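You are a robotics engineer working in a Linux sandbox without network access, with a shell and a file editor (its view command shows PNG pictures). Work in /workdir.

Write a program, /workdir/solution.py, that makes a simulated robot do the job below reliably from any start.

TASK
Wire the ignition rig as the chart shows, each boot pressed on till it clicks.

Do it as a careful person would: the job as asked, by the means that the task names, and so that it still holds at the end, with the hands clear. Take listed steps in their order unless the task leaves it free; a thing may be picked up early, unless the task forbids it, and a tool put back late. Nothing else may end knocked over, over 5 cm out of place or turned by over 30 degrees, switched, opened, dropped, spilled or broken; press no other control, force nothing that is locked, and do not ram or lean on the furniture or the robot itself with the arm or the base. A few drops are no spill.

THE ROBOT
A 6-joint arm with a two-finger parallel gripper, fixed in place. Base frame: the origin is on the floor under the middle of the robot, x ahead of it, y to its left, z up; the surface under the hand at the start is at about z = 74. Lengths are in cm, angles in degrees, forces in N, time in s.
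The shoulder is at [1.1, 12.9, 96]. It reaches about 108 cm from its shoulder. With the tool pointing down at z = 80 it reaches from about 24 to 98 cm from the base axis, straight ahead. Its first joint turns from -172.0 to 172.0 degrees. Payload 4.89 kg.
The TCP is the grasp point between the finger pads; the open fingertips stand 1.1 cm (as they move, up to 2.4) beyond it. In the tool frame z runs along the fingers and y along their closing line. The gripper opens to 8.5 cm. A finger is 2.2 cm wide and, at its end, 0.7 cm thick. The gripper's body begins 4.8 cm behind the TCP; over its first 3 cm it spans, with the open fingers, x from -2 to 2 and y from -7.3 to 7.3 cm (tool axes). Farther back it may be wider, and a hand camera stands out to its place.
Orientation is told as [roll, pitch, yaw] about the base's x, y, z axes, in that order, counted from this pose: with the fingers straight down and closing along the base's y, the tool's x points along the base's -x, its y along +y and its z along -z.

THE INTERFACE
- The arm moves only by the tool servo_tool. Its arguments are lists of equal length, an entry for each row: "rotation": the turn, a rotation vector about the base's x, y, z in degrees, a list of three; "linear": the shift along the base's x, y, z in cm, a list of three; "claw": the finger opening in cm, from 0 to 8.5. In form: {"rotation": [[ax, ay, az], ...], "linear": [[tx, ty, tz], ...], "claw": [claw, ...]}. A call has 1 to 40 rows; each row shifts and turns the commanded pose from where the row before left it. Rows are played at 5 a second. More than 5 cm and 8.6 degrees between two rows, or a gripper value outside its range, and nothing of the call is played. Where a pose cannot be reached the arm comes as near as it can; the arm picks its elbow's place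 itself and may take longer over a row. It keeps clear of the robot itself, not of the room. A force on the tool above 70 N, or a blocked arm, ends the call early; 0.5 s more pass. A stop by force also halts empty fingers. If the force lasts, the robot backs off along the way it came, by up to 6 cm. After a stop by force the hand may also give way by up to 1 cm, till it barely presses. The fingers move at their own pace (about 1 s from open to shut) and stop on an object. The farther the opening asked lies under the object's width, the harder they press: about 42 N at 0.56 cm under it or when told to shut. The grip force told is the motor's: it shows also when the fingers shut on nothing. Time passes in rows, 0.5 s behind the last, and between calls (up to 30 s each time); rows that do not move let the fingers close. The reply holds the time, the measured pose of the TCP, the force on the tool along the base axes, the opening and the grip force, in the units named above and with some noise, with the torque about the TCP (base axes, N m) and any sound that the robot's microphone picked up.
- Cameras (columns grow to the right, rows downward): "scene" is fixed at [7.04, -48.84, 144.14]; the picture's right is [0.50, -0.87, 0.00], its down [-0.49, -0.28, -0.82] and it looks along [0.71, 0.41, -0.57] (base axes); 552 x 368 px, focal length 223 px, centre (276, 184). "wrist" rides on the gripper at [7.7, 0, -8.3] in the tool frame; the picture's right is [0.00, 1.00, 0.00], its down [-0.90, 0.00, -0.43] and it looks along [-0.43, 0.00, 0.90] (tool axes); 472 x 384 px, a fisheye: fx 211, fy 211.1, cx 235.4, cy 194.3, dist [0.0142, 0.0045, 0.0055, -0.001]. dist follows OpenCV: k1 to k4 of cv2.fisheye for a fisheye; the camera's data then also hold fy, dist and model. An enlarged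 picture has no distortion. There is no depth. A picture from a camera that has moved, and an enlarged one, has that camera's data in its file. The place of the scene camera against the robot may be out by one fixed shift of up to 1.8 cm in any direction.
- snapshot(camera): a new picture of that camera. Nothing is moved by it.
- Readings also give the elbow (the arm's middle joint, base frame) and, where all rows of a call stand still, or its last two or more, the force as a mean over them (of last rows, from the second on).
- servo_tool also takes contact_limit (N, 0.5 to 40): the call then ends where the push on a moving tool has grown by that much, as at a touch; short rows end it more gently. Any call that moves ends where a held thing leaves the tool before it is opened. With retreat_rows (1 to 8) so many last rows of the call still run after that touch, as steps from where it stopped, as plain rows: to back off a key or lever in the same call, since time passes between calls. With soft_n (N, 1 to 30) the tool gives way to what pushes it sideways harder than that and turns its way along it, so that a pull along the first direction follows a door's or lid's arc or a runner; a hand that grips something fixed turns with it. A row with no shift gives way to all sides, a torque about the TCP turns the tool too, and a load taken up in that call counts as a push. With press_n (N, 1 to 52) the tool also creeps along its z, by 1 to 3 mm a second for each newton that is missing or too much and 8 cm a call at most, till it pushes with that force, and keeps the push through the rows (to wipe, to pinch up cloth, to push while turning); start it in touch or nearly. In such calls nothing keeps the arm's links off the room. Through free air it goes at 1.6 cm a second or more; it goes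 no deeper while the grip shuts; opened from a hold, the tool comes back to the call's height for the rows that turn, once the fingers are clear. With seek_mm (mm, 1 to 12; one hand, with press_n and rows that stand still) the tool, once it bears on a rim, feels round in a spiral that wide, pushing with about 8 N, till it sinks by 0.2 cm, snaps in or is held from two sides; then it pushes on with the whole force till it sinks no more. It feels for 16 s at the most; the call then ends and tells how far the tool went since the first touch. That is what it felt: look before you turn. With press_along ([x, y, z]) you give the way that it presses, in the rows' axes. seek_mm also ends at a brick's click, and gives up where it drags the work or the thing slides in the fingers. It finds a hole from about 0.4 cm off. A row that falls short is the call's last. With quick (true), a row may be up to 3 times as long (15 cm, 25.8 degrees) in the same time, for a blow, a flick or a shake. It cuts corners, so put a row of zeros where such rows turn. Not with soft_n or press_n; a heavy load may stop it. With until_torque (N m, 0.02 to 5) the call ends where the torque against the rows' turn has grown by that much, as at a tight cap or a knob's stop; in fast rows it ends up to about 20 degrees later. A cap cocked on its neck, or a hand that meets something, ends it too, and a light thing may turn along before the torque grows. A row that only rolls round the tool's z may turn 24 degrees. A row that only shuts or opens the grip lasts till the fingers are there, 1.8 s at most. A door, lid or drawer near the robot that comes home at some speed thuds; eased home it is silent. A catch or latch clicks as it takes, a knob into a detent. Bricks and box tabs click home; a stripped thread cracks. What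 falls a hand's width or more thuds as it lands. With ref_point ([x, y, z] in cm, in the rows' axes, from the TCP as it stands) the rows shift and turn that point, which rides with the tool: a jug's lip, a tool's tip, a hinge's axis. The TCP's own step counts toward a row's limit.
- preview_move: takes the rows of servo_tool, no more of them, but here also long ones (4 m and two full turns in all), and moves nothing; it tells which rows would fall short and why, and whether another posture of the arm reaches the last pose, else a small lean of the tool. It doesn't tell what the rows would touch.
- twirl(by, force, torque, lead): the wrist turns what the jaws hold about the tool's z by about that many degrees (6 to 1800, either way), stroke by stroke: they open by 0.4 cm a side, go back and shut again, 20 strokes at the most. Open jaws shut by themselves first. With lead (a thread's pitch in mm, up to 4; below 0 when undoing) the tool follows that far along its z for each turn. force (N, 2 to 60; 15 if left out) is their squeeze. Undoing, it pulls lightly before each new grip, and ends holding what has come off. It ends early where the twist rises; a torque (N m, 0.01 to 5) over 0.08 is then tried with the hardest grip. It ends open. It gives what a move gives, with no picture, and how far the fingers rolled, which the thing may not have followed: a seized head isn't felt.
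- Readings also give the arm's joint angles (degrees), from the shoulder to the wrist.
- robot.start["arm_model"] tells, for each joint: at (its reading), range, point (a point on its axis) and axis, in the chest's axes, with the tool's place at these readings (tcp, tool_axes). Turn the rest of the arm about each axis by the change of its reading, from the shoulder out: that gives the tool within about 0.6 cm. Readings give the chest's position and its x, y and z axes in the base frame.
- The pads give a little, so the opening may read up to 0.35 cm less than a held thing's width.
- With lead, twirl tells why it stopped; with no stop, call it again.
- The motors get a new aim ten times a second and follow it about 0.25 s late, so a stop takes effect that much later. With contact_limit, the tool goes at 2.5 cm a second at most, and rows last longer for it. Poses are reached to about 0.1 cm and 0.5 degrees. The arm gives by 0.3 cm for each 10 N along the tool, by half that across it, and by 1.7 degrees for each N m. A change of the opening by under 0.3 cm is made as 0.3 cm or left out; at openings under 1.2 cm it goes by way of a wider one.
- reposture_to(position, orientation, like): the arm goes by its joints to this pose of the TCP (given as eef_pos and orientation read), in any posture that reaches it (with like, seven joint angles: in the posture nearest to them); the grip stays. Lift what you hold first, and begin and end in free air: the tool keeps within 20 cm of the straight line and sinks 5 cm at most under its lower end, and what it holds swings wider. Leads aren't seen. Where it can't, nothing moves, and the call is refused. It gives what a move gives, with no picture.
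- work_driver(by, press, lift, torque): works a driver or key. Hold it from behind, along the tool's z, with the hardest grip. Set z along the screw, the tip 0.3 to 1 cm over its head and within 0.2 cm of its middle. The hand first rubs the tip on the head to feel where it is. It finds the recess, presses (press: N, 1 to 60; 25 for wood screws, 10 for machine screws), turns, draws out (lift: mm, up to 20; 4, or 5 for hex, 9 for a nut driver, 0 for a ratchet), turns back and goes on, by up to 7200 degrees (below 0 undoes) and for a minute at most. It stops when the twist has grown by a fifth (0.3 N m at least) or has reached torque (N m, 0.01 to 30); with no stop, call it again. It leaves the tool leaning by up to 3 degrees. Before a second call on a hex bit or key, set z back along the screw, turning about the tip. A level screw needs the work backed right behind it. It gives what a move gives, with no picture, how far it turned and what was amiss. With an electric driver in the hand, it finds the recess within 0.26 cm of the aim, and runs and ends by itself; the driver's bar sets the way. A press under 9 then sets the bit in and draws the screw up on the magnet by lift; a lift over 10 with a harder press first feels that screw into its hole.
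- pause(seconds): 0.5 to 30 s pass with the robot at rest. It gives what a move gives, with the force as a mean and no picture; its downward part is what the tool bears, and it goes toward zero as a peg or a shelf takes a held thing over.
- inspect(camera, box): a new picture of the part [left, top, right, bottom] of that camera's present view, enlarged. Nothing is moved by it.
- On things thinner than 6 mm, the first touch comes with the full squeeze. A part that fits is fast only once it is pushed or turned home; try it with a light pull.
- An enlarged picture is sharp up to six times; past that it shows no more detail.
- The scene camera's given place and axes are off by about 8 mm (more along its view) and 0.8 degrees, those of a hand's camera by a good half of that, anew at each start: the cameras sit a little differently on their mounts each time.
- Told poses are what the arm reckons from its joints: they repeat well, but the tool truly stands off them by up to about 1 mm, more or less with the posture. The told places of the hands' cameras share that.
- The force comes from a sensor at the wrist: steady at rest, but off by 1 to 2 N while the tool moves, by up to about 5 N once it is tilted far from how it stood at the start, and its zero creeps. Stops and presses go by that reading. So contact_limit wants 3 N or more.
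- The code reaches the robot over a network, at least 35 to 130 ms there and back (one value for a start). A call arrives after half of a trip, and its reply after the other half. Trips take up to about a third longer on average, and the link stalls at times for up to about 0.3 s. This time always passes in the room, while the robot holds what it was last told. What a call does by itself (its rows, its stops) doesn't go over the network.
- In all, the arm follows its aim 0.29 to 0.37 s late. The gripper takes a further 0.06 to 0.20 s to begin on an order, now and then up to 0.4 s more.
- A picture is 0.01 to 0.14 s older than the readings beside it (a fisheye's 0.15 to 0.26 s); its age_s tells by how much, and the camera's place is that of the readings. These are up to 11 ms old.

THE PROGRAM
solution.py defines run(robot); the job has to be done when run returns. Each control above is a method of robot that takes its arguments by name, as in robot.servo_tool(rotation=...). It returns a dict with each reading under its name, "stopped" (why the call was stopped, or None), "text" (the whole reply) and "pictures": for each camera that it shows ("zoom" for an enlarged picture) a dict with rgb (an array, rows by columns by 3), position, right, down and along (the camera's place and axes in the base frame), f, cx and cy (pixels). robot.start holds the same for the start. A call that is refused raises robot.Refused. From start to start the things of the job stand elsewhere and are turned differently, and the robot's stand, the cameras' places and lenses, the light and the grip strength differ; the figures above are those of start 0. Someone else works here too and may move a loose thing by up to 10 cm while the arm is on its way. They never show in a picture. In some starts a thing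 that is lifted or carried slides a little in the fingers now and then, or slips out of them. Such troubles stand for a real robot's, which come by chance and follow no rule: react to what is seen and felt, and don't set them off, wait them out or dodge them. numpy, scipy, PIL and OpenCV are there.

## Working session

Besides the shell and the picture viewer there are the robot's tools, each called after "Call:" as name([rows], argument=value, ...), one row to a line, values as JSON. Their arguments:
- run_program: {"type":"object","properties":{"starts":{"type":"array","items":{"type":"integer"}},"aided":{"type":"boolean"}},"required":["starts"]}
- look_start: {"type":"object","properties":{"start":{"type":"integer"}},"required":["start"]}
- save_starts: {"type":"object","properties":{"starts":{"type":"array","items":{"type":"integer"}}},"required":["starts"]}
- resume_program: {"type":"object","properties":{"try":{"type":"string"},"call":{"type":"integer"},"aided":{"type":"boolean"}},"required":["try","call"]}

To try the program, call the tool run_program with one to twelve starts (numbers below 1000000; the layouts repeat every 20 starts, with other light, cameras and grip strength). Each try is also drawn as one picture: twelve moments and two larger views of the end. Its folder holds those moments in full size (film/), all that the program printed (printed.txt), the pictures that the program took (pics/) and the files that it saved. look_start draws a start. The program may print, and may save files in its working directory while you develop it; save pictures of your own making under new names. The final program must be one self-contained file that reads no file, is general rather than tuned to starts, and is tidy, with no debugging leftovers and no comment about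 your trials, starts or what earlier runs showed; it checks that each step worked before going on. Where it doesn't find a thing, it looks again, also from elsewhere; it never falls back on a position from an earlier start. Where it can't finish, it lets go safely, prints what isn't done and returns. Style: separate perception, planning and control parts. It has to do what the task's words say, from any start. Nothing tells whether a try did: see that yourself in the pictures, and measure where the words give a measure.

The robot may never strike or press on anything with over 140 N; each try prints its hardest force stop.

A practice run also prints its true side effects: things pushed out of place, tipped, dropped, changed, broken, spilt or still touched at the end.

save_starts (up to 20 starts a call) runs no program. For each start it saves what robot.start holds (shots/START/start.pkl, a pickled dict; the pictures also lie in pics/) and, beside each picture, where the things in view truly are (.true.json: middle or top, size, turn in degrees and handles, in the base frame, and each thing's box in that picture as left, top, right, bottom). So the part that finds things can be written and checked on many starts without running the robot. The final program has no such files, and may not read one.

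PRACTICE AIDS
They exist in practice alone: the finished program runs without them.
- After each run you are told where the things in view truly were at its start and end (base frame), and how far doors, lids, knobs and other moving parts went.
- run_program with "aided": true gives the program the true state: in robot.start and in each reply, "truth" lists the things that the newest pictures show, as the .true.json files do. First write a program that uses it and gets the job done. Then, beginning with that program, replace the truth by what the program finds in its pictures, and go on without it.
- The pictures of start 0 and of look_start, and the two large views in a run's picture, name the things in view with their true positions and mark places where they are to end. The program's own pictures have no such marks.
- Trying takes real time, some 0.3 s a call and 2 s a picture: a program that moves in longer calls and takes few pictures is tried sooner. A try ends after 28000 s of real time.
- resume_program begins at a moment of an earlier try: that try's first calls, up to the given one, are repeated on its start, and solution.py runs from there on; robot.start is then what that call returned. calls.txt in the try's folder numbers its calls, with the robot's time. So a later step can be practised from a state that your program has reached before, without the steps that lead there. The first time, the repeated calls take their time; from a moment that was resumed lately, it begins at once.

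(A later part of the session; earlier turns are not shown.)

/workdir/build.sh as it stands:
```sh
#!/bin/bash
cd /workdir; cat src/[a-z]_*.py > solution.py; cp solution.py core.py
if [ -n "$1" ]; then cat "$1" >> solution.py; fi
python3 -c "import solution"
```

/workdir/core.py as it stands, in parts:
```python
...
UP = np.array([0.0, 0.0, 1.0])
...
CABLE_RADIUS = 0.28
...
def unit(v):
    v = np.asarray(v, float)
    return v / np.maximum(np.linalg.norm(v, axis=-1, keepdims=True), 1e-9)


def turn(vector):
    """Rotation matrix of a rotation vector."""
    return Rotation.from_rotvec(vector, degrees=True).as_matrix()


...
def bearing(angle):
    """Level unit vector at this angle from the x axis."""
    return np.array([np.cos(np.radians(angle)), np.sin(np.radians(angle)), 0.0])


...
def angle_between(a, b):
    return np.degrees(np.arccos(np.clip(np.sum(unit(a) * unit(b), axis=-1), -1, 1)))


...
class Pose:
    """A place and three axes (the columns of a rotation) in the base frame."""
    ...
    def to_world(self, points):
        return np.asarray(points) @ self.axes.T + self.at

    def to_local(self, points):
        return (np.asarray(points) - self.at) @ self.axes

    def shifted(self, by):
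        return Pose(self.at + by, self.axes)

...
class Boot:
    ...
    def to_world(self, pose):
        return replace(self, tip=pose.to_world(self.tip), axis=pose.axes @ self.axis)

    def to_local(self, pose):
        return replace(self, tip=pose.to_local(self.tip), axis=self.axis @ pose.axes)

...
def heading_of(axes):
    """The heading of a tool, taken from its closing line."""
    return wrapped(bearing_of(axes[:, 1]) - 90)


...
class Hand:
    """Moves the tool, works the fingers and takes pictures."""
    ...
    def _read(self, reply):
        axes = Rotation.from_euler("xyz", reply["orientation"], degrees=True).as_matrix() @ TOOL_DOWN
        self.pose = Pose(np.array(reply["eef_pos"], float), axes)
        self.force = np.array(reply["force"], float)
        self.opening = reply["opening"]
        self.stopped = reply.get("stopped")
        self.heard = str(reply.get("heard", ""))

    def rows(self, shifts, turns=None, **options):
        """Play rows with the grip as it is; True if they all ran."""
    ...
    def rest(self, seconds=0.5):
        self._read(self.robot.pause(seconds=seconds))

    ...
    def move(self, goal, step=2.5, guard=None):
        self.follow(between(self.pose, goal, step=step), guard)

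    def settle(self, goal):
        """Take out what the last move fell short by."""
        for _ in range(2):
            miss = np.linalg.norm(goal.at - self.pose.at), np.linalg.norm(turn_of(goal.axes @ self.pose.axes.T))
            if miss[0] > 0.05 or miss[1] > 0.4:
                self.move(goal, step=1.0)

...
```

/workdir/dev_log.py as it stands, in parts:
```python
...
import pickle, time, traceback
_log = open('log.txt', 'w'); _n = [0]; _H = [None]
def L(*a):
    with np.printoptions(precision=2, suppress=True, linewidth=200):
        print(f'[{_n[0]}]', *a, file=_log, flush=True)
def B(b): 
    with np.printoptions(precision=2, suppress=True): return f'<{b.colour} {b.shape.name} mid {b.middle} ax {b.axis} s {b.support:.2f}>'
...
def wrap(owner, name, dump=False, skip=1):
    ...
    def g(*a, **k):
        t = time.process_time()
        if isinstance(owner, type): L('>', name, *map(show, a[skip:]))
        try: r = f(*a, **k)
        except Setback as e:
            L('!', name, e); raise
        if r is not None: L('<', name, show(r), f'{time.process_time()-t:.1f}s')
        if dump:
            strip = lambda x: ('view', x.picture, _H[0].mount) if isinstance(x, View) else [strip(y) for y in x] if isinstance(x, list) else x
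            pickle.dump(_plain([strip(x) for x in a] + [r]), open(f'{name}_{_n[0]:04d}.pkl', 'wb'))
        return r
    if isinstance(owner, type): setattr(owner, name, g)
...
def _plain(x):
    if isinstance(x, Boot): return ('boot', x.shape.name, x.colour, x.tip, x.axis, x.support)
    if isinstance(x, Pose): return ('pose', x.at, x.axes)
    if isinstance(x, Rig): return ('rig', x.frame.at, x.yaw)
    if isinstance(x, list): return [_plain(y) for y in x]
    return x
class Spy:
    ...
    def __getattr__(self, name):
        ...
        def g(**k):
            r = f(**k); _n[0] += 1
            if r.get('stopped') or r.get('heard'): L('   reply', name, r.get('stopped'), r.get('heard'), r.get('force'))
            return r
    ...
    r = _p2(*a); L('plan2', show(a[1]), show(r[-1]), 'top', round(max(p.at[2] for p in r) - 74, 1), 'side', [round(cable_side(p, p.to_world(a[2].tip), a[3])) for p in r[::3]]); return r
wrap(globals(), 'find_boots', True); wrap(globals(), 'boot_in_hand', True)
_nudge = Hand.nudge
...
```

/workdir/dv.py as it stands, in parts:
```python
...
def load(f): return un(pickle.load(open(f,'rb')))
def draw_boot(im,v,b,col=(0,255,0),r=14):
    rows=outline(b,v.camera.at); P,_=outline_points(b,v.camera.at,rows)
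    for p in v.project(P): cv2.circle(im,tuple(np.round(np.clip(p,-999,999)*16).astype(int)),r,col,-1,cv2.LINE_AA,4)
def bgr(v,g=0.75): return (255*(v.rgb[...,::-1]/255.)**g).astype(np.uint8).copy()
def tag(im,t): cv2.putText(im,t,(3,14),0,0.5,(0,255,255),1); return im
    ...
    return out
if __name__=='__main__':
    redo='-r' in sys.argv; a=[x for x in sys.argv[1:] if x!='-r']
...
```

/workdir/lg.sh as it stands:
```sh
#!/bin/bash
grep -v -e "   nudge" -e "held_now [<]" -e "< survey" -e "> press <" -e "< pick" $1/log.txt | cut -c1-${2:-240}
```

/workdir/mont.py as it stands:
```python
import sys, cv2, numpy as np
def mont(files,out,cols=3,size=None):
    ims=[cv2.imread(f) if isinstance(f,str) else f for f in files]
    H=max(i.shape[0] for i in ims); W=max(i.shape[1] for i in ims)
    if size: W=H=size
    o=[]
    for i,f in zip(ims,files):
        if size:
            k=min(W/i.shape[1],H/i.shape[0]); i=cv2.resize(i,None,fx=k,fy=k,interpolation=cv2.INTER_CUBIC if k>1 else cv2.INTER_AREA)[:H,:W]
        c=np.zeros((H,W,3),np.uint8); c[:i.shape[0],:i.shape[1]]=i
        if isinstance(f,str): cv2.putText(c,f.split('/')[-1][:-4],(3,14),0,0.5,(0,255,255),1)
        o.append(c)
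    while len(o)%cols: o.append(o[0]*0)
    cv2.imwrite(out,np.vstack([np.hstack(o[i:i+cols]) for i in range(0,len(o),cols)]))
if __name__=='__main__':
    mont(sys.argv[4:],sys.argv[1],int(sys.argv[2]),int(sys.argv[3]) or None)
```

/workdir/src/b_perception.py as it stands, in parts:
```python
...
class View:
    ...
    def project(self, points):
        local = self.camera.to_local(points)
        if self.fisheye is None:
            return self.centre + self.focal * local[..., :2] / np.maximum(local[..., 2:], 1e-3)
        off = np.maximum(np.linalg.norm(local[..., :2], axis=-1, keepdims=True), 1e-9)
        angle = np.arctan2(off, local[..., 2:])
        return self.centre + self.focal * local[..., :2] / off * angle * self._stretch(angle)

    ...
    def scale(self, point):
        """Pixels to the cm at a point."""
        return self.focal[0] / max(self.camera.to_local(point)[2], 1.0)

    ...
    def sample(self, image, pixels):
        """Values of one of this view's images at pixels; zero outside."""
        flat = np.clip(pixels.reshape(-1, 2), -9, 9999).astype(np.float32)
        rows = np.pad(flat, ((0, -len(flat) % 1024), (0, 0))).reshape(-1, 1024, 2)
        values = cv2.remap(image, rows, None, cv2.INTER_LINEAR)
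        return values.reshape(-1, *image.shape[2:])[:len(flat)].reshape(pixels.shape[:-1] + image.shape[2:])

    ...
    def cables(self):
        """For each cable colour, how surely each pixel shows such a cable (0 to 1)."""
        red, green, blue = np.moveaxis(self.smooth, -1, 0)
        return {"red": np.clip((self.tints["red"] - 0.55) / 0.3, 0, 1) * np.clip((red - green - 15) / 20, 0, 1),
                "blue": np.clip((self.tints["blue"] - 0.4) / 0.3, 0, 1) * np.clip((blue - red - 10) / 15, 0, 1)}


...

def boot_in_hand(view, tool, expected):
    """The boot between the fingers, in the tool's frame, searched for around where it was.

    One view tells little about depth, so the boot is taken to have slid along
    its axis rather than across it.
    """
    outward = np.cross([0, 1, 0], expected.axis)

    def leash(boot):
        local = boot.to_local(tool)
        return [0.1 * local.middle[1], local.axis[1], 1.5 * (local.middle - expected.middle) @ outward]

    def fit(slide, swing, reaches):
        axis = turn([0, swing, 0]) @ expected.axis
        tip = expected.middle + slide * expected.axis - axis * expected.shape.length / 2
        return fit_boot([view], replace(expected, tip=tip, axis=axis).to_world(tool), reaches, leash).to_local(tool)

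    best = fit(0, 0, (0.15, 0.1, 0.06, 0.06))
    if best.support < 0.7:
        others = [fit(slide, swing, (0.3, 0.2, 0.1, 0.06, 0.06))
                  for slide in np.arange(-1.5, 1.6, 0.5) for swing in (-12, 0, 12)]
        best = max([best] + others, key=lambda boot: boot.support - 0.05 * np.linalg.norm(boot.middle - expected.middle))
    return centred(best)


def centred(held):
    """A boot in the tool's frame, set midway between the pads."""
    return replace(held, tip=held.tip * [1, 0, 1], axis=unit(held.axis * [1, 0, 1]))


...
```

```bash
cd /workdir && python3 - <<'E'
s=open('src/b_perception.py').read()
a=s.index('def boot_in_hand'); b=s.index('def centred')
new='''def likeness(view, shape, colour, tips, axes):
    """For each boot pose, how well the view shows its rings and its cone (0 to 1).

    The tube's flanks are left out, as they cannot be told from a finger beside them.
    """
    tips, axes = tips[:, None], axes[:, None]
    side = unit(np.cross(axes, view.camera.at - tips))
    front = np.cross(side, axes)
    blur = 1.6 / view.scale(tips[0, 0])

    def seen(image, along, radius, angles):
        angles, along, radius = (np.reshape(value, (-1, 1)) for value in (np.radians(angles), along, radius))
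        return view.sample(image, view.project(
            tips + along * axes + radius * (front * np.cos(angles) + side * np.sin(angles))))

    def strength(contrast, parts, usual):
        size = np.linalg.norm(contrast.reshape(len(tips), parts, -1, 3).mean(axis=2), axis=-1)
        return np.mean(np.sqrt(size / (size + usual)), axis=1)

    arc = np.linspace(-55, 55, 12)
    rings = [[seen(view.tones, along + step * blur, shape.radius - 0.01, arc) for step in (-1.5, -1, 0, 1, 1.5)]
             for along in (shape.shoulder, shape.groove, shape.length)]
    shoulder, groove, mouth = rings
    along = np.tile(np.linspace(0.12, 0.62, 4), 2)
    radius = np.interp(along, [0, shape.shoulder], [shape.neck, shape.radius])
    lean = np.sum(unit(view.camera.at - tips) * axes, axis=-1).mean()
    flare = (shape.radius - shape.neck) / shape.shoulder
    flank = np.repeat([-1, 1], 4) * np.degrees(np.arccos(np.clip(flare * lean / np.sqrt(1 - lean ** 2), -1, 1)))
    cone = [seen(view.tones, along, radius + step * blur, flank) for step in (-1, 1)]
    entry = [seen(view.tones, step * blur, CABLE_RADIUS, np.linspace(-40, 40, 4)) for step in (-1, 1)]
    cable = [seen(view.cables[colour], along, CABLE_RADIUS, [-30, 0, 30]).mean(axis=1) for along in (-0.12, 0.12)]
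    return np.mean([strength(mouth[3] - mouth[1], 3, 15), strength(shoulder[3] - shoulder[1], 2, 10),
                    strength(2 * groove[2] - groove[0] - groove[4], 2, 10), strength(cone[1] - cone[0], 2, 15),
                    strength(entry[1] - entry[0], 1, 30), cable[0] - cable[1]], axis=0)


'''
open('t18_new.py','w').write(new)
E
cat >> dev_log.py <<'E'
E
python3 - <<'E'
s=open('/workdir/dev_log.py').read()
s=s.replace("r = f(**k); _n[0] += 1","r = f(**k); _n[0] += 1\n            if 'truth' in r and name in ('inspect', 'snapshot'): _T[0] = r['truth']")
s=s.replace("_H = [None]","_H = [None]; _T = [None]")
s=s.replace("pickle.dump(_plain([strip(x) for x in a] + [r]), open(f'{name}_{_n[0]:04d}.pkl', 'wb'))","pickle.dump(_plain([strip(x) for x in a] + [r]), open(f'{name}_{_n[0]:04d}.pkl', 'wb'))\n            if _T[0]: pickle.dump(_T[0], open(f'truth_{_n[0]:04d}.pkl', 'wb'))")
s=s.replace("wrap(globals(), 'find_boots', True)","""def true_boot(expected):
    best = min((t for t in _T[0] if 'boot' in t['name']), key=lambda t: np.linalg.norm(np.array(t['centre']) - expected.middle))
    L('      truth', {k: v for k, v in best.items() if k not in ('box', 'size', 'name')}, 'expected', B(expected))
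    return best
_bih = boot_in_hand
def boot_in_hand(view, tool, expected):
    if _T[0] is None: return _bih(view, tool, expected)
    t = true_boot(expected.to_world(tool))
    return replace(expected, tip=expected.tip + tool.to_local(np.array(t['centre'])) - expected.middle, support=1.0) if 0 else replace(centred(expected), support=1.0)
wrap(globals(), 'find_boots', True)""")
open('/workdir/dev_log.py','w').write(s)
E
./build.sh dev_log.py
```

```text
(no output)
```

Call:
run_program(starts=[5,4,7], aided=true)

```text
start 5: the program ran to its end; ended at 209 s after 123 calls; force stops 0; side effects: none; picture: runs/013_start5/film.png
truly, at the start (base frame, cm): blue coil lead middle [42.2, 11.5, 74.4]; short tower boot middle [37.3, 3.8, 74.9], turned -98.0 degrees; short tower boot middle [41.5, 2.4, 74.9], turned -127.0 degrees; red plug lead middle [63.0, 20.5, 74.4]; short tower boot middle [58.0, 12.6, 74.9], turned -104.0 degrees; long plug boot middle [62.3, 11.6, 74.8], turned -110.0 degrees; red plug lead middle [79.6, 12.1, 74.4]; short tower boot middle [73.2, 5.2, 74.9], turned -114.0 degrees; long plug boot middle [77.3, 3.5, 74.8], turned -120.0 degrees; red plug lead middle [46.8, -48.4, 74.4]; short tower boot middle [43.5, -39.8, 74.9], turned -78.0 degrees; long plug boot middle [47.9, -39.6, 74.8], turned -31.0 degrees; red plug lead middle [60.8, -48.0, 74.4]; short tower boot middle [60.7, -38.7, 74.9], turned -98.0 degrees; long plug boot middle [64.9, -40.1, 74.8], turned -52.0 degrees
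truly, at the end (base frame, cm): blue coil lead middle [42.2, 11.5, 74.4]; short tower boot middle [37.3, 3.8, 74.9], turned -98.0 degrees; short tower boot middle [41.5, 2.4, 74.9], turned -127.0 degrees; red plug lead middle [64.0, -10.2, 91.0]; short tower boot middle [59.1, -16.1, 82.6], turned 43.0 degrees; long plug boot middle [68.7, -3.6, 83.4], turned -40.0 degrees; red plug lead middle [79.6, 12.1, 74.4]; short tower boot middle [73.2, 5.2, 74.9], turned -114.0 degrees; long plug boot middle [77.3, 3.5, 74.8], turned -120.0 degrees; red plug lead middle [60.8, -48.0, 74.4]
         ~^^^^^^^^^
  File "solution.py", line 1245, in pick
    raise Setback("a boot cannot be got at")
<run_path>.Setback: a boot cannot be got at

calls 123 cpu 13

start 4: the program ran to its end; ended at 325 s after 203 calls; force stops 0; side effects: ig lead a is still touched; picture: runs/013_start4/film.png
truly, at the start (base frame, cm): blue coil lead middle [60.3, 12.9, 74.4]; short tower boot middle [59.8, 3.8, 74.9], turned -69.0 degrees; short tower boot middle [64.1, 4.6, 74.9], turned -98.0 degrees; red plug lead middle [80.4, 17.9, 74.4]; short tower boot middle [74.3, 10.8, 74.9], turned -112.0 degrees; long plug boot middle [78.4, 9.2, 74.8], turned -118.0 degrees; red plug lead middle [97.0, 15.3, 74.4]; short tower boot middle [90.3, 8.8, 74.9], turned -117.0 degrees; long plug boot middle [94.3, 6.8, 74.8], turned -123.0 degrees; red plug lead middle [60.3, -45.4, 74.4]; short tower boot middle [56.7, -36.9, 74.9], turned -76.0 degrees; long plug boot middle [61.1, -36.6, 74.8], turned -29.0 degrees; red plug lead middle [90.2, -48.3, 74.4]; short tower boot middle [87.9, -39.3, 74.9], turned -84.0 degrees; long plug boot middle [92.3, -39.7, 74.8],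 turned -38.0 degrees
truly, at the end (base frame, cm): blue coil lead middle [60.3, 12.9, 74.4]; short tower boot middle [59.8, 3.8, 74.9], turned -69.0 degrees; short tower boot middle [64.1, 4.6, 74.9], turned -98.0 degrees; red plug lead middle [80.8, -7.3, 91.7]; short tower boot middle [75.0, -15.3, 86.1], turned -40.0 degrees; long plug boot middle [83.7, -3.6, 83.3], turned -70.0 degrees; red plug lead middle [97.0, 15.3, 74.4]; red plug lead middle [60.3, -45.4, 74.4]; short tower boot middle [56.7, -36.9, 74.9], turned -76.0 degrees; long plug boot middle [61.1, -36.6, 74.8], turned -29.0 degrees; red plug lead middle [90.2, -48.3, 74.4]; short tower boot middle [87.9, -39.3, 74.9], turned -84.0 degrees; long plug boot middle [92.3, -39.7, 74.8], turned -38.0 degrees
in press_on
    raise Setback(f"the boot did not click onto the {terminal.name}")
<run_path>.Setback: the boot did not click onto the rear left tower

calls 203 cpu 11

start 7: the program ran to its end; ended at 58 s after 37 calls; force stops 0; side effects: none; picture: runs/013_start7/film.png
truly, at the start (base frame, cm): blue coil lead middle [55.9, 24.1, 74.4]; short tower boot middle [56.1, 15.0, 74.9], turned -65.0 degrees; short tower boot middle [60.3, 16.2, 74.9], turned -94.0 degrees; red plug lead middle [68.2, 19.1, 74.4]; short tower boot middle [65.7, 10.1, 74.9], turned -86.0 degrees; long plug boot middle [70.1, 10.4, 74.8], turned -92.0 degrees; red plug lead middle [87.3, 16.4, 74.4]; short tower boot middle [80.9, 9.7, 74.9], turned -115.0 degrees; long plug boot middle [84.9, 7.8, 74.8], turned -121.0 degrees; red plug lead middle [54.9, -41.9, 74.4]; short tower boot middle [55.3, -32.6, 74.9], turned -101.0 degrees; long plug boot middle [59.4, -34.2, 74.8],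 turned -54.0 degrees; red plug lead middle [68.8, -40.8, 74.4]; short tower boot middle [71.0, -31.8, 74.9], turned -112.0 degrees; long plug boot middle [74.7, -34.2, 74.8], turned -66.0 degrees
truly, at the end (base frame, cm): blue coil lead middle [55.9, 24.1, 74.4]; short tower boot middle [56.1, 15.0, 74.9], turned -65.0 degrees; short tower boot middle [60.3, 16.2, 74.9], turned -94.0 degrees; red plug lead middle [68.2, 19.1, 74.4]; short tower boot middle [65.7, 10.1, 74.9], turned -86.0 degrees; long plug boot middle [70.1, 10.4, 74.8], turned -92.0 degrees; red plug lead middle [87.3, 16.4, 74.4]; short tower boot middle [80.9, 9.7, 74.9], turned -115.0 degrees; long plug boot middle [84.9, 7.8, 74.8], turned -121.0 degrees; red plug lead middle [54.9, -41.9, 74.4]; red plug lead middle [68.8, -40.8, 74.4]
         ~^^^^^^^^^
  File "solution.py", line 1245, in pick
    raise Setback("a boot cannot be got at")
<run_path>.Setback: a boot cannot be got at

calls 37 cpu 3
```

```bash
cd /workdir && for s in 5 4 7; do echo == $s; ./lg.sh runs/013_start$s 230 | grep -v -e '^  ' -e 'held_now' | tail -28; done
```

```text
== 5
[51]       truth {'centre': [68.7, -3.8, 87.2], 'yaw': -40.0, 'tilt': 1, 'foot_top_z': [85.1, 89.4]} expected <red long mid [68.59 -3.68 87.09] ax [-0.  0. -1.] s 1.00>
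[51] < boot_in_hand <red long mid [-0.61  0.    1.84] ax [ 0.42 -0.    0.91] s 1.00> 0.0s
[64]    reply servo_tool None snap [-1.4, -0.5, 9.0]
[66] < press True 0.0s
[68] < fit_first_end [66.11 -6.67 80.58] 3.5s
[68] > fit_second_end red plug 1 rear left tower [66.11 -6.67 80.58]
[68] > survey [66.11 -6.67 80.58] 12 55 [0, 50, -50, 90, -90, 25, -25, 125, -125] 27 8
[77] < find_boots [<red long mid [68.57 -3.61 83.3 ] ax [ 0.03  0.   -1.  ] s 0.88>, <red short mid [65.65 -6.03 80.18] ax [ 0.11  0.17 -0.98] s 0.77>] 3.1s
[77] > pick Scene <red short mid [65.65 -6.03 80.18] ax [ 0.11  0.17 -0.98] s 0.77> [68.58 -3.66 85.16]
[86]       truth {'centre': [65.8, -5.9, 80.2], 'yaw': -41.0, 'tilt': 12, 'foot_top_z': [78.4, 81.9]} expected <red short mid [65.65 -6.03 80.18] ax [ 0.11  0.17 -0.98] s 0.77>
[86] < boot_in_hand <red short mid [-0.22  0.    1.97] ax [0.57 0.   0.82] s 1.00> 0.0s
[89]       truth {'centre': [65.6, -6.1, 80.2], 'yaw': -42.0, 'tilt': 11, 'foot_top_z': [78.4, 81.9]} expected <red short mid [65.64 -6.04 80.18] ax [ 0.11  0.17 -0.98] s 0.77>
[89] < boot_in_hand <red short mid [-0.22  0.    1.97] ax [0.57 0.   0.82] s 1.00> 0.0s
[89] plan2 P([64.6 -5.4 81.7] h-46 z[ 0.49 -0.27 -0.83]) P([ 57.9 -17.1  87.3] h40 z[ 0.44  0.37 -0.82]) top 13.9 side [87, 84, 68, 48, 27, 12]
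[90] > press_on <red short mid [-0.22  0.    1.97] ax [0.57 0.   0.82] s 1.00> rear left tower
[92]       truth {'centre': [58.9, -16.3, 85.8], 'yaw': 44.0, 'tilt': 0, 'foot_top_z': [84.2, 87.4]} expected <red short mid [ 58.96 -16.18  85.84] ax [-0.  0. -1.] s 1.00>
[92] < boot_in_hand <red short mid [-0.22  0.    1.97] ax [0.57 0.   0.82] s 1.00> 0.0s
[106]    reply servo_tool None snap [3.6, -0.4, 21.8]
[109] < press True 0.0s
[111] > fit_first_end red plug 3 rear right tower
[114] > survey [79.2  12.2  74.15] 12.51 30 [0, 90, -90, 45, -45, 135, -135] 7
[123] < find_boots [<red long mid [77.19  3.45 74.69] ax [-0.5  -0.87 -0.01] s 0.90>, <red short mid [73.1   5.17 74.81] ax [-0.49 -0.87 -0.01] s 0.86>] 2.6s
[123] > pick Scene <red long mid [77.19  3.45 74.69] ax [-0.5  -0.87 -0.01] s 0.90>
[123] ! pick a boot cannot be got at
[123] ! fit_first_end a boot cannot be got at
[123] lution.py", line 1319, in run
<run_path>.Setback: a boot cannot be got at

== 4
[80] < find_boots [<red short mid [79.93 -4.21 80.18] ax [ 0.16  0.08 -0.98] s 0.91>, <red long mid [83.74 -3.46 83.34] ax [-0.01 -0.   -1.  ] s 0.73>] 4.0s
[80] > pick Scene <red short mid [79.93 -4.21 80.18] ax [ 0.16  0.08 -0.98] s 0.91> [83.69 -3.56 85.35]
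[89]       truth {'centre': [80.7, -3.9, 80.4], 'yaw': -71.0, 'tilt': 12, 'foot_top_z': [78.6, 82.2]} expected <red short mid [79.93 -4.21 80.18] ax [ 0.16  0.08 -0.98] s 0.91>
[89] < boot_in_hand <red short mid [-0.3   0.    1.85] ax [0.47 0.   0.89] s 1.00> 0.0s
[92]       truth {'centre': [80.8, -4.0, 80.4], 'yaw': -72.0, 'tilt': 12, 'foot_top_z': [78.6, 82.1]} expected <red short mid [79.94 -4.27 80.17] ax [ 0.16  0.08 -0.98] s 0.91>
[92] < boot_in_hand <red short mid [-0.3   0.    1.85] ax [0.47 0.   0.89] s 1.00> 0.0s
[92] plan2 P([78.6 -4.7 81.4] h15 z[ 0.59  0.18 -0.79]) P([ 73.3 -17.   87.5] h50 z[ 0.3   0.36 -0.89]) top 14.1 side [-3, 9, 10, 2]
[93] > press_on <red short mid [-0.3   0.    1.85] ax [0.47 0.   0.89] s 1.00> rear left tower
[95]       truth {'centre': [74.6, -15.3, 86.0], 'yaw': -36.0, 'tilt': 2, 'foot_top_z': [84.4, 87.7]} expected <red short mid [ 74.03 -16.06  85.98] ax [-0.  0. -1.] s 1.00>
[95] < boot_in_hand <red short mid [-0.3   0.    1.85] ax [0.47 0.   0.89] s 1.00> 0.0s
[125] < press False 0.1s
[128]       truth {'centre': [74.6, -15.1, 86.1], 'yaw': -40.0, 'tilt': 75, 'foot_top_z': [84.7, 87.4]} expected <red short mid [ 73.9  -16.03  85.92] ax [-0.  0. -1.] s 1.00>
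[128] < boot_in_hand <red short mid [-0.3   0.    1.85] ax [0.47 0.   0.89] s 1.00> 0.0s
[143] < press False 0.0s
[146]       truth {'centre': [74.9, -14.9, 86.1], 'yaw': -40.0, 'tilt': 75, 'foot_top_z': [84.8, 87.4]} expected <red short mid [ 74.24 -15.78  85.95] ax [ 0.01 -0.   -1.  ] s 1.00>
[146] < boot_in_hand <red short mid [-0.3   0.    1.85] ax [0.47 0.   0.89] s 1.00> 0.0s
[163] < press False 0.0s
[166]       truth {'centre': [74.5, -15.4, 86.2], 'yaw': -40.0, 'tilt': 75, 'foot_top_z': [84.9, 87.5]} expected <red short mid [ 73.79 -16.25  86.07] ax [ 0.  0. -1.] s 1.00>
[166] < boot_in_hand <red short mid [-0.3   0.    1.85] ax [0.47 0.   0.89] s 1.00> 0.0s
[183] < press False 0.0s
[186]       truth {'centre': [74.5, -15.0, 86.1], 'yaw': -40.0, 'tilt': 75, 'foot_top_z': [84.8, 87.4]} expected <red short mid [ 73.81 -15.92  85.97] ax [-0. -0. -1.] s 1.00>
[186] < boot_in_hand <red short mid [-0.3   0.    1.85] ax [0.47 0.   0.89] s 1.00> 0.0s
[202] < press False 0.0s
[203] ! press_on the boot did not click onto the rear left tower
[203] ! fit_second_end the boot did not click onto the rear left tower
[203] ~~^^
<run_path>.Setback: the boot did not click onto the rear left tower

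== 7
[0] > find_rig
[22] calibrate 6 (array([ 61.63, -13.6 ,  73.91]), np.float64(-0.04), array([ 0.2 ,  0.08,  0.66,  0.17, -0.32,  0.57]))
[22] > read_chart
[25] > fit_first_end red plug 1 rear left tower
[28] > survey [87.   16.   74.19] 12.21 30 [0, 90, -90, 45, -45, 135, -135] 7
[37] < find_boots [<red long mid [84.83  7.75 74.73] ax [-0.51 -0.86 -0.02] s 0.89>, <red short mid [80.79  9.56 74.83] ax [-0.51 -0.86 -0.03] s 0.82>] 2.2s
[37] > pick Scene <red long mid [84.83  7.75 74.73] ax [-0.51 -0.86 -0.02] s 0.89>
[37] ! pick a boot cannot be got at
[37] ! fit_first_end a boot cannot be got at
[37] lution.py", line 1319, in run
<run_path>.Setback: a boot cannot be got at
```

```bash
cd /workdir && python3 - <<'E'
import pickle
from dv import *
for n in (80,89,92):
    for t in pickle.load(open(f'runs/013_start4/truth_{n:04d}.pkl','rb')):
        if t['centre'][2]>77: print(n,{k:v for k,v in t.items() if k not in('box','size')})
E
sed -n 78,96p runs/013_start4/calls.txt | cut -c1-200; ls runs/013_start4/pics | tr '\n' ' '; python3 dv.py 3 500 runs/013_start4/find_boots_0080.pkl runs/013_start4/boot_in_hand_00{89,92,95}.pkl
```

```text
80 {'name': 'red plug lead', 'centre': [79.9, -4.0, 90.2], 'corners': [[76.7, -4.9, 94.2], [76.7, -4.9, 94.2], [83.7, -3.5, 86.0], [83.5, -3.2, 88.8]], 'top_z': 96.6}
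80 {'name': 'short tower boot', 'centre': [80.0, -4.2, 80.1], 'yaw': -71.0, 'tilt': 11, 'foot_top_z': [78.3, 81.9]}
80 {'name': 'long plug boot', 'centre': [83.7, -3.5, 83.3], 'yaw': -71.0, 'tilt': 1, 'foot_top_z': [81.2, 85.4]}
89 {'name': 'red plug lead', 'centre': [80.3, -3.8, 90.3], 'corners': [[77.2, -4.6, 94.5], [77.2, -4.6, 94.5], [83.7, -3.5, 86.0], [83.4, -3.1, 89.5]], 'top_z': 96.8}
89 {'name': 'short tower boot', 'centre': [80.7, -3.9, 80.4], 'yaw': -71.0, 'tilt': 12, 'foot_top_z': [78.6, 82.2]}
89 {'name': 'long plug boot', 'centre': [83.7, -3.5, 83.3], 'yaw': -71.0, 'tilt': 1, 'foot_top_z': [81.2, 85.4]}
92 {'name': 'red plug lead', 'centre': [80.3, -3.8, 90.3], 'corners': [[77.2, -4.6, 94.5], [77.2, -4.6, 94.5], [83.7, -3.5, 86.0], [83.4, -3.1, 89.5]], 'top_z': 96.8}
92 {'name': 'short tower boot', 'centre': [80.8, -4.0, 80.4], 'yaw': -72.0, 'tilt': 12, 'foot_top_z': [78.6, 82.1]}
92 {'name': 'long plug boot', 'centre': [83.7, -3.5, 83.3], 'yaw': -71.0, 'tilt': 1, 'foot_top_z': [81.2, 85.4]}
78 136.4 s servo_tool
79 137.6 s pause
80 137.7 s inspect
81 144.3 s servo_tool
82 148.1 s servo_tool
83 149.2 s pause
84 149.3 s inspect
85 152.2 s servo_tool
86 153.4 s servo_tool
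87 154.5 s servo_tool
88 155.6 s pause
89 155.8 s inspect
90 157.7 s servo_tool
91 158.8 s pause
92 158.9 s inspect
93 169.1 s servo_tool
94 170.2 s pause
95 170.3 s inspect
96 171.8 s servo_tool
000_scene.json 000_scene.png 000_wrist.json 000_wrist.png 004_wrist.json 004_wrist.png 008_zoom.json 008_zoom.png 012_zoom.json 012_zoom.png 016_zoom.json 016_zoom.png 020_zoom.json 020_zoom.png 024_zoom.json 024_zoom.png 028_zoom.json 028_zoom.png 032_zoom.json 032_zoom.png 036_wrist.json 036_wrist.png 040_zoom.json 040_zoom.png 044_zoom.json 044_zoom.png 047_zoom.json 047_zoom.png 054_zoom.json 054_zoom.png 058_zoom.json 058_zoom.png 061_zoom.json 061_zoom.png 067_zoom.json 067_zoom.png 096_zoom.json 096_zoom.png 099_zoom.json 099_zoom.png 103_zoom.json 103_zoom.png 108_zoom.json 108_zoom.png 114_zoom.json 114_zoom.png 117_zoom.json 117_zoom.png 121_zoom.json 121_zoom.png 158_zoom.json 158_zoom.png 178_zoom.json 178_zoom.png 200_zoom.json 200_zoom.png 222_zoom.json 222_zoom.png 
```

View /workdir/v/a.png

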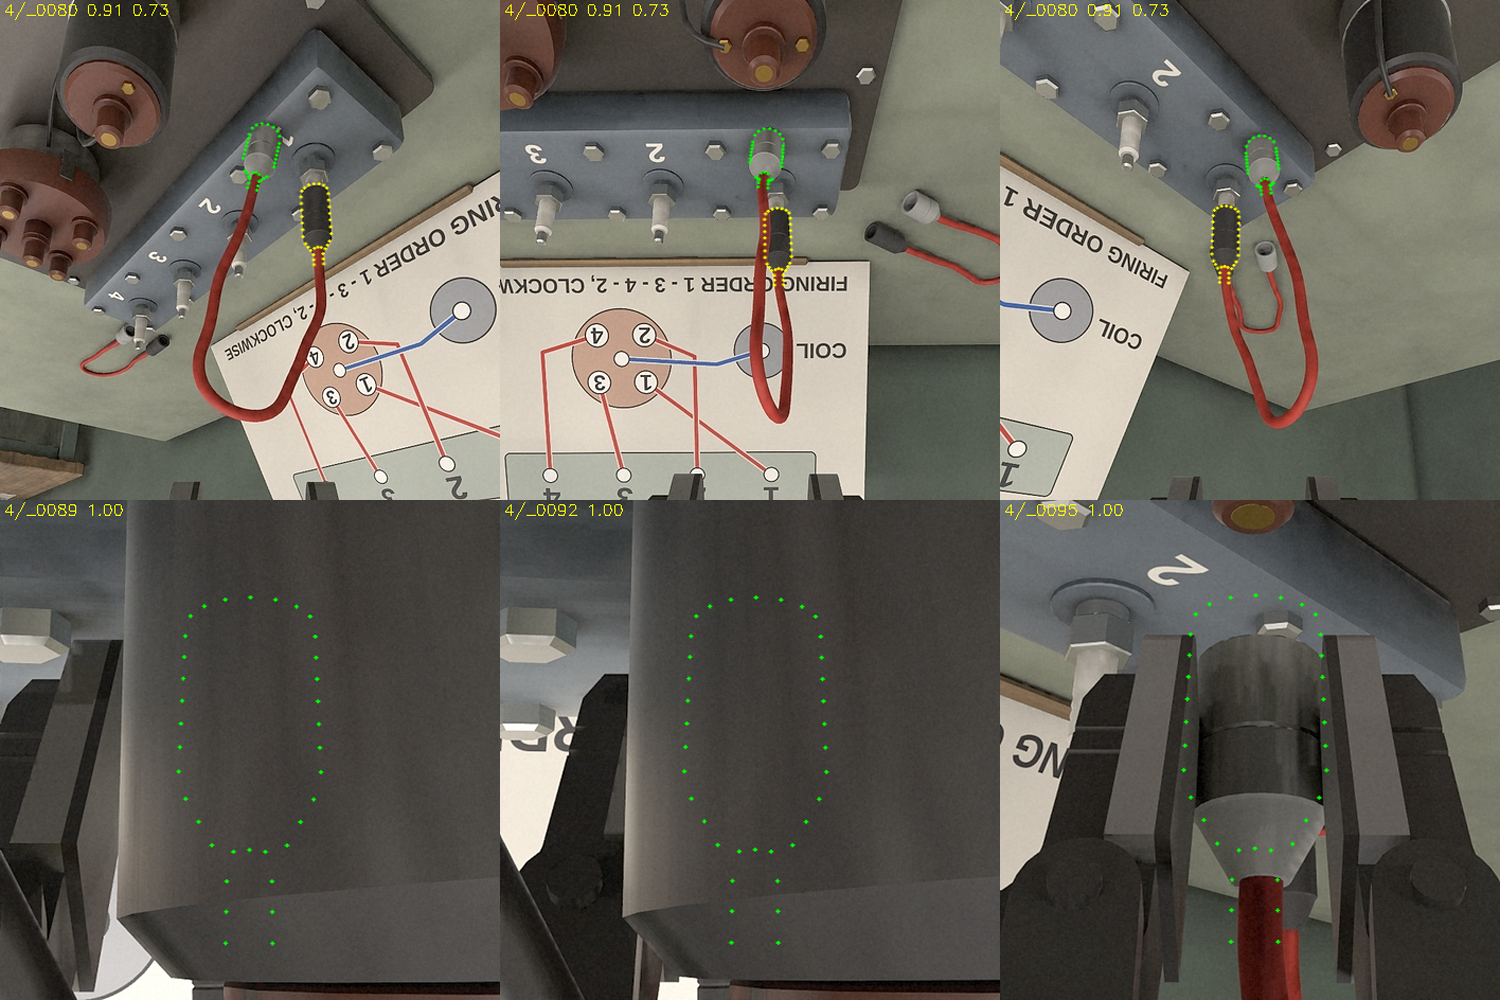

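```bash
cd /workdir && cat > t18.py <<'E'
from dv import *
import core, time
exec(open('t18_new.py').read())
def search(view, tool, expected, spans, steps):
    out=np.cross([0,1,0],expected.axis)
    g=np.array(list(product(*[np.arange(-s,s+1e-6,d) if s else [0] for s,d in zip(spans,steps)])))
    sight=unit(expected.middle-tool.to_local(view.camera.at)); upw=np.cross([0,1,0],sight)
    ang=np.arctan2(expected.axis[0],expected.axis[2])+np.radians(g[:,3])
    axes=np.column_stack([np.sin(ang),0*ang+expected.axis[1],np.cos(ang)])
    mids=expected.middle+g[:,:1]*upw+g[:,1:2]*sight+g[:,2:3]*np.array([0,1,0])
    tips=mids-axes*expected.shape.length/2
    s=likeness(view,expected.shape,expected.colour,tool.to_world(tips),axes@tool.axes.T)
    k=s.argmax()
    return replace(expected,tip=tips[k],axis=axes[k],support=s[k])
def est(v,tool,e,free=False):
    b=search(v,tool,e,(0.9,0.9,0.3 if free else 0,15),(0.04,0.18,0.1,5))
    b=search(v,tool,b,(0.06,0.3,0.08,6),(0.02,0.06,0.04,1.5))
    return b
if __name__=='__main__':
    ims=[]
    for f in sorted(glob.glob('runs/013_start*/boot_in_hand*.pkl'))+sorted(glob.glob('runs/012_start*/boot_in_hand*.pkl'))[:6]:
        v,tool,e,r=load(f); t0=time.time(); b=est(v,tool,e); dt=time.time()-t0
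        w=b.to_world(tool)
        try:
            T=min((t for t in pickle.load(open(f.replace('boot_in_hand','truth'),'rb')) if 'boot' in t['name']),key=lambda t:np.linalg.norm(t['centre']-w.middle))
            tr=f"err {tool.axes.T@(w.middle-T['centre'])} tilt {angle_between(w.axis,-UP):.0f}/{T['tilt']}"
        except FileNotFoundError: tr=''
        print(f[5:15],f[-8:-4],e.shape.name,f'{b.support:.2f} mid',b.middle,'d',b.middle-e.middle,f'slant {np.degrees(np.arcsin(b.axis[0])):.1f}/{np.degrees(np.arcsin(e.axis[0])):.1f}',tr,f'{dt:.1f}')
        im=bgr(v); draw_boot(im,v,w,r=22); ims.append(tag(im,f[5:15]+f[-8:-4]))
    mont(ims,'v/a.png',6,270)
E
python3 t18.py
```

```text
013_start4 0044 long 0.79 mid [-0.3  -0.03  1.76] d [ 0.1  -0.04 -0.31] slant 41.0/42.0 err [ 0.11 -0.   -0.38] tilt 88/90 0.1
013_start4 0047 long 0.67 mid [0.07 0.01 1.46] d [ 0.49  0.01 -0.61] slant 46.8/41.8 err [ 0.47 -0.06 -0.72] tilt 94/90 0.1
013_start4 0051 long 0.71 mid [-0.38 -0.04  2.03] d [ 0.04 -0.04 -0.05] slant 46.3/41.8 err [-0.06 -0.02  0.04] tilt 4/1 0.1
013_start4 0089 short 0.23 mid [-1.68  0.13  2.17] d [-1.38  0.07  0.32] slant 19.2/27.7 err [-0.59 -0.05 -0.01] tilt 19/12 0.1
013_start4 0092 short 0.25 mid [-0.11  0.01  1.07] d [ 0.2   0.01 -0.78] slant 36.2/27.7 err [ 1.05 -0.04 -1.15] tilt 3/12 0.1
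013_start4 0095 short 0.69 mid [-0.78  0.08  1.92] d [-0.48  0.08  0.06] slant 34.7/27.7 err [ 0.37  0.02 -0.36] tilt 7/2 0.1
013_start4 0128 short 0.64 mid [-1.1   0.03  2.28] d [-0.79  0.03  0.43] slant 25.7/27.7 err [ 0.32 -0.03  0.04] tilt 2/75 0.1
013_start4 0146 short 0.62 mid [-0.87  0.07  2.24] d [-0.57  0.07  0.38] slant 35.7/27.7 err [0.47 0.01 0.  ] tilt 8/75 0.1
013_start4 0166 short 0.64 mid [-0.99 -0.01  2.13] d [-0.69 -0.01  0.28] slant 22.7/27.7 err [ 0.35 -0.02 -0.13] tilt 5/75 0.1
013_start4 0186 short 0.61 mid [-0.7   0.04  2.07] d [-0.4   0.04  0.21] slant 37.2/27.7 err [ 0.69 -0.03 -0.2 ] tilt 10/75 0.1
013_start5 0044 long 0.75 mid [-0.6  -0.05  1.97] d [-0.   -0.04  0.15] slant 28.4/24.9 err [-0.05  0.07  0.26] tilt 92/90 0.1
013_start5 0047 long 0.71 mid [-0.55  0.    1.89] d [0.06 0.   0.05] slant 26.9/24.9 err [ 0.04 -0.02  0.21] tilt 91/90 0.1
013_start5 0051 long 0.63 mid [-0.66  0.08  1.96] d [-0.05  0.08  0.12] slant 28.4/24.9 err [-0.15  0.05  0.28] tilt 3/1 0.1
013_start5 0086 short 0.74 mid [-0.18  0.1   2.16] d [0.04 0.08 0.18] slant 36.5/35.0 err [ 0.04 -0.11  0.16] tilt 12/12 0.1
013_start5 0089 short 0.66 mid [-0.18 -0.08  2.16] d [ 0.04 -0.08  0.18] slant 40.0/35.0 err [ 0.07 -0.01  0.2 ] tilt 14/11 0.1
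013_start5 0092 short 0.68 mid [-0.01 -0.04  2.06] d [ 0.21 -0.04  0.09] slant 37.0/35.0 err [0.08 0.01 0.13] tilt 2/0 0.1
012_start5 0046 long 0.75 mid [-0.56 -0.    1.92] d [ 0.02 -0.04  0.1 ] slant 26.9/24.9  0.1
012_start5 0049 long 0.72 mid [-0.53  0.    1.92] d [0.06 0.   0.05] slant 26.9/24.9  0.1
012_start5 0053 long 0.64 mid [-0.58  0.08  1.93] d [-0.03  0.08 -0.03] slant 28.3/24.8  0.1
012_start5 0089 short 0.78 mid [-0.65  0.1   2.4 ] d [-0.33  0.1   0.51] slant 28.6/28.1  0.1
012_start5 0092 short 0.76 mid [-0.51 -0.07  2.2 ] d [-0.23 -0.07  0.35] slant 33.2/27.7  0.1
012_start5 0095 short 0.68 mid [-0.82 -0.05  2.57] d [-0.48 -0.05  0.85] slant 30.6/17.6  0.1
```

View /workdir/v/a.png

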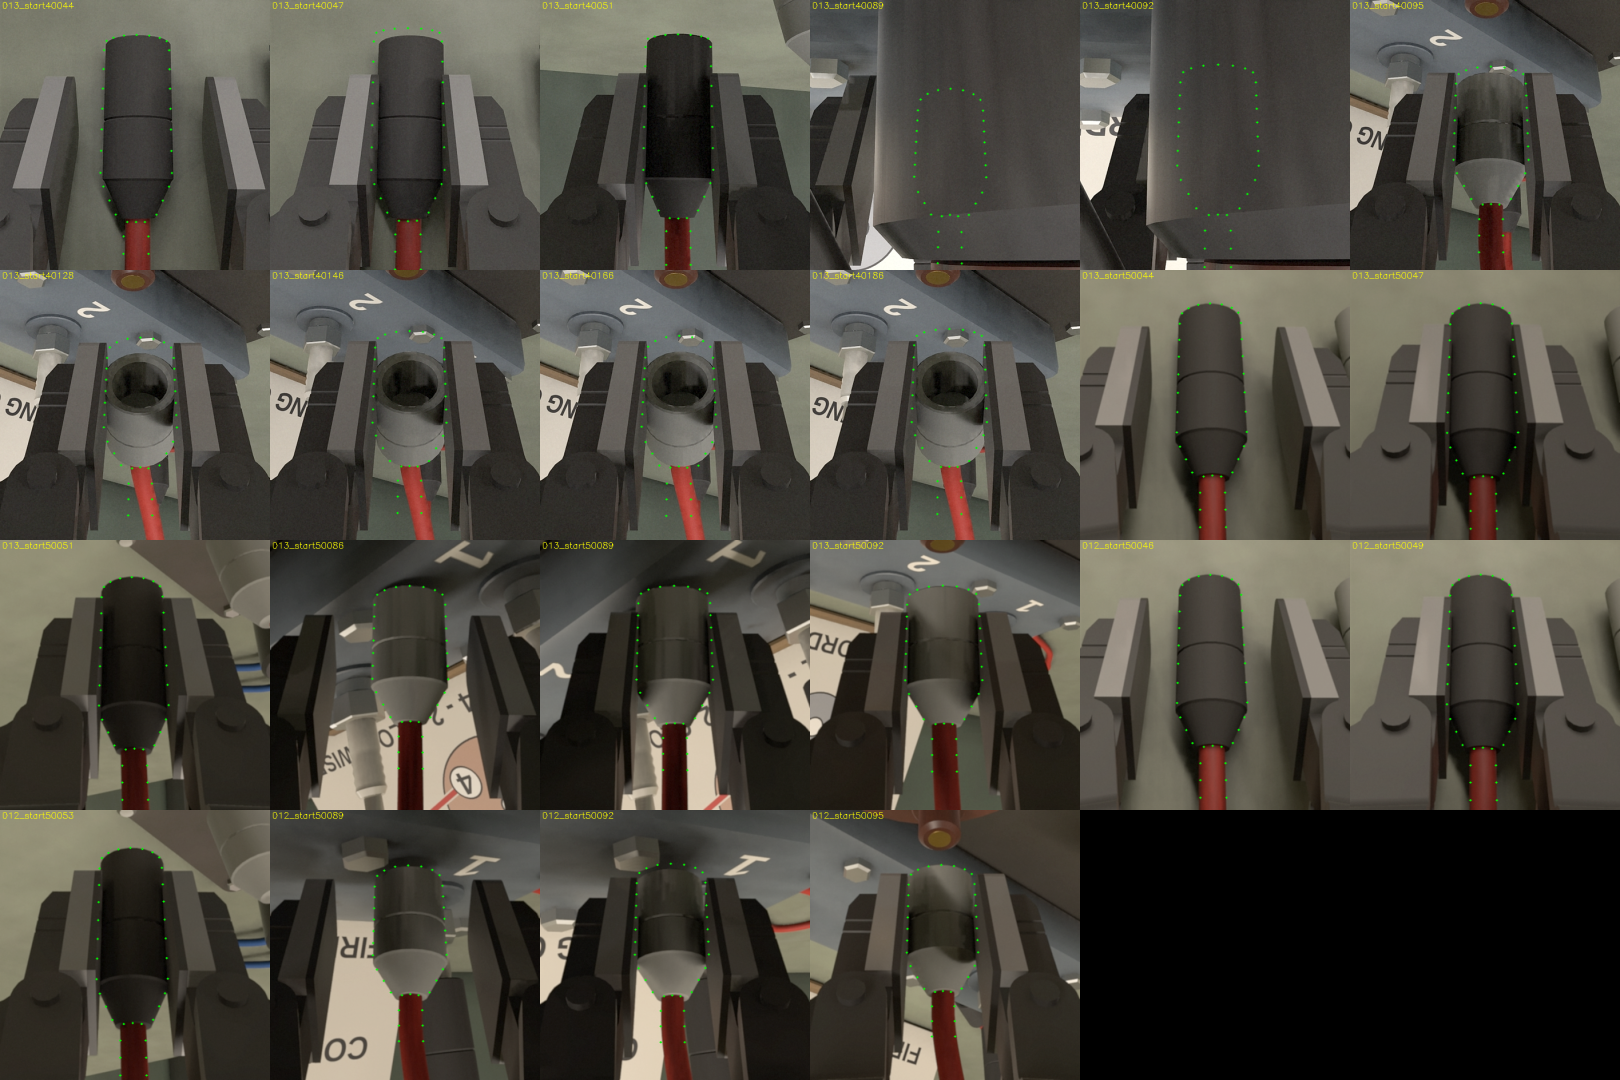

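```bash
cd /workdir && cat > t19.py <<'E'
from dv import *
ims=[]
for f in ('013_start4/boot_in_hand_0044','013_start4/boot_in_hand_0095','012_start5/boot_in_hand_0089','013_start4/boot_in_hand_0128'):
    v,tool,e,r=load(f'runs/{f}.pkl')
    im=bgr(v,0.55)[50:400,150:320]; ims.append(cv2.resize(im,None,fx=2.4,fy=2.4,interpolation=cv2.INTER_CUBIC))
cv2.imwrite('v/a.png',np.hstack(ims))
E
python3 t19.py
```

```text
(no output)
```

View /workdir/v/a.png

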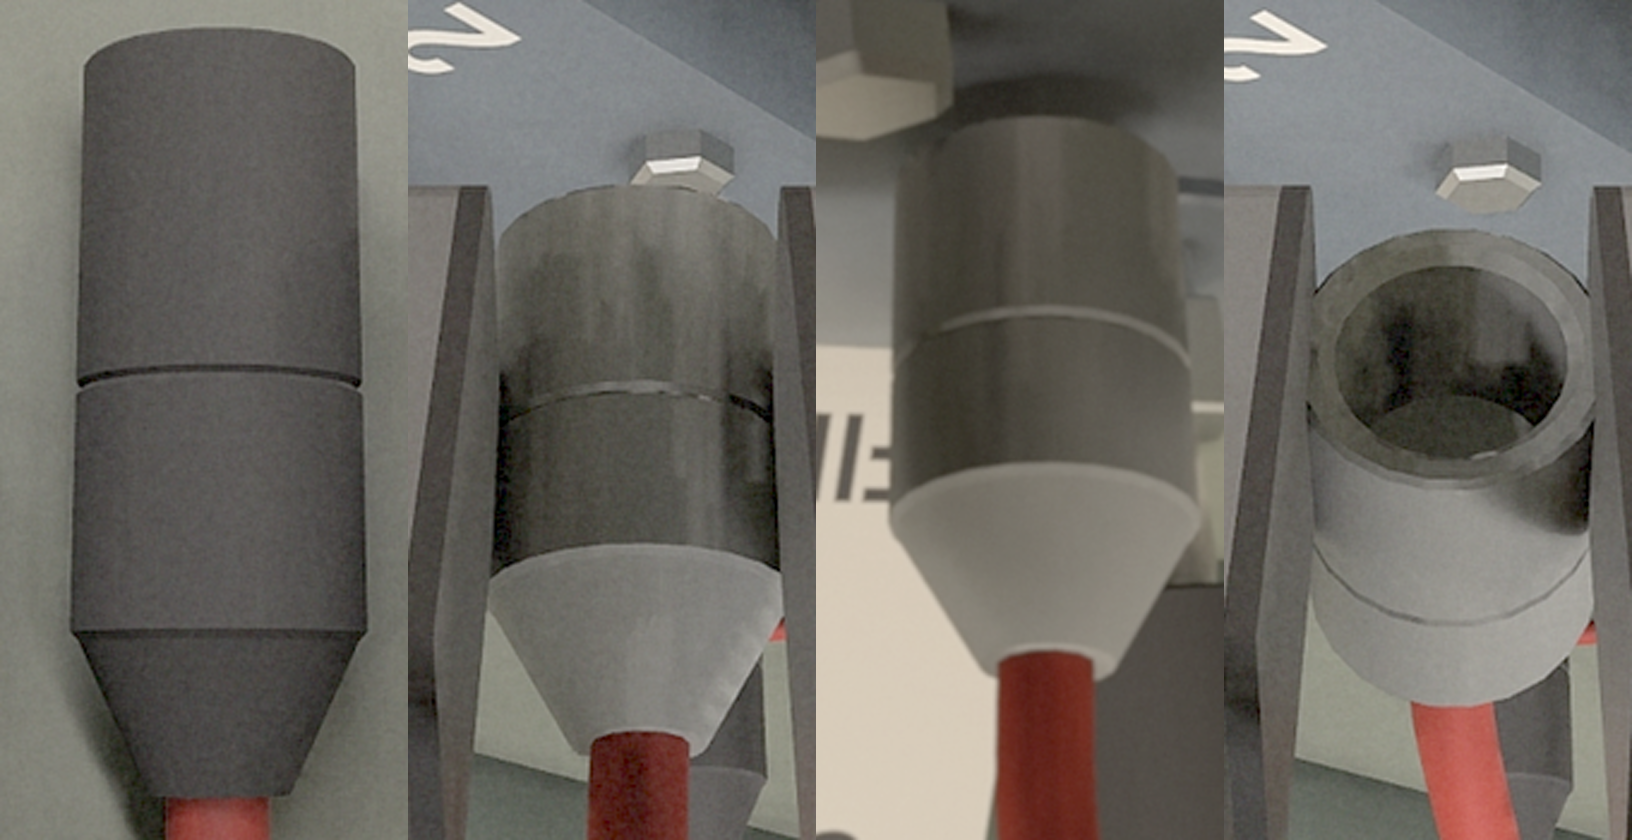

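```bash
cd /workdir && cat > dev_seek.py <<'E'

def run(robot):
    np.set_printoptions(precision=2, suppress=True, linewidth=200)
    r = robot.snapshot(camera="wrist")
    robot.start["pictures"] = r["pictures"]
    hand = Hand(robot); hand.claw = 0.0
    top = np.array([59.05, -16.15, 82.37])
    def truth():
        T = robot.snapshot(camera="wrist")["truth"]
        t = min((t for t in T if t['name'].startswith('short')), key=lambda t: np.linalg.norm(np.array(t['centre']) - hand.pose.at))
        return np.array(t['centre']), t['tilt']
    h = heading_of(hand.pose.axes); home = hand.pose
    for along, aside, tilt in TESTS:
        hand.move(home.shifted(UP*0.5), step=1.0); hand.rest()
        c, t0 = truth()
        mouth = c - UP * 1.6
        R = turn(bearing(h + 90) * tilt)
        want = top + UP * 0.4 + along * bearing(h) + aside * bearing(h + 90)
        goal = Pose(want + R @ (hand.pose.at - mouth), R @ hand.pose.axes)
        hand.move(goal, step=1.0); hand.settle(goal); hand.rest()
        before = hand.pose.to_local(truth()[0]); p0 = hand.pose.at; t = robot.pause(seconds=0.5)['clock']
        r = robot.servo_tool(rotation=[[0,0,0]]*ROWS, linear=[[0,0,0]]*ROWS, claw=[0]*ROWS, press_n=FORCE, press_along=[0,0,-1], seek_mm=SEEK)
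        hand._read(r)
        c2, t2 = truth()
        print((along, aside, tilt), 'tilt0', t0, 'went', hand.pose.at - p0, 'F', hand.force, 'heard', hand.heard, f"{r['clock']-t:.0f}s", 'boot', c2 - top, t2, 'slid', hand.pose.to_local(c2) - before)
        print('    ', str(r.get('stopped'))[:160])
        hand.rows([UP*0.4]*9 + [np.zeros(3)]); print('    up', hand.heard)
TESTS = [(0,0,0),(0.3,0,0),(-0.3,0,0),(0,0.3,0),(0,0,8),(0,0,-8),(0.45,0,0)]
ROWS, FORCE, SEEK = 5, 30, 5
E
./build.sh dev_seek.py
```

```text
(no output)
```

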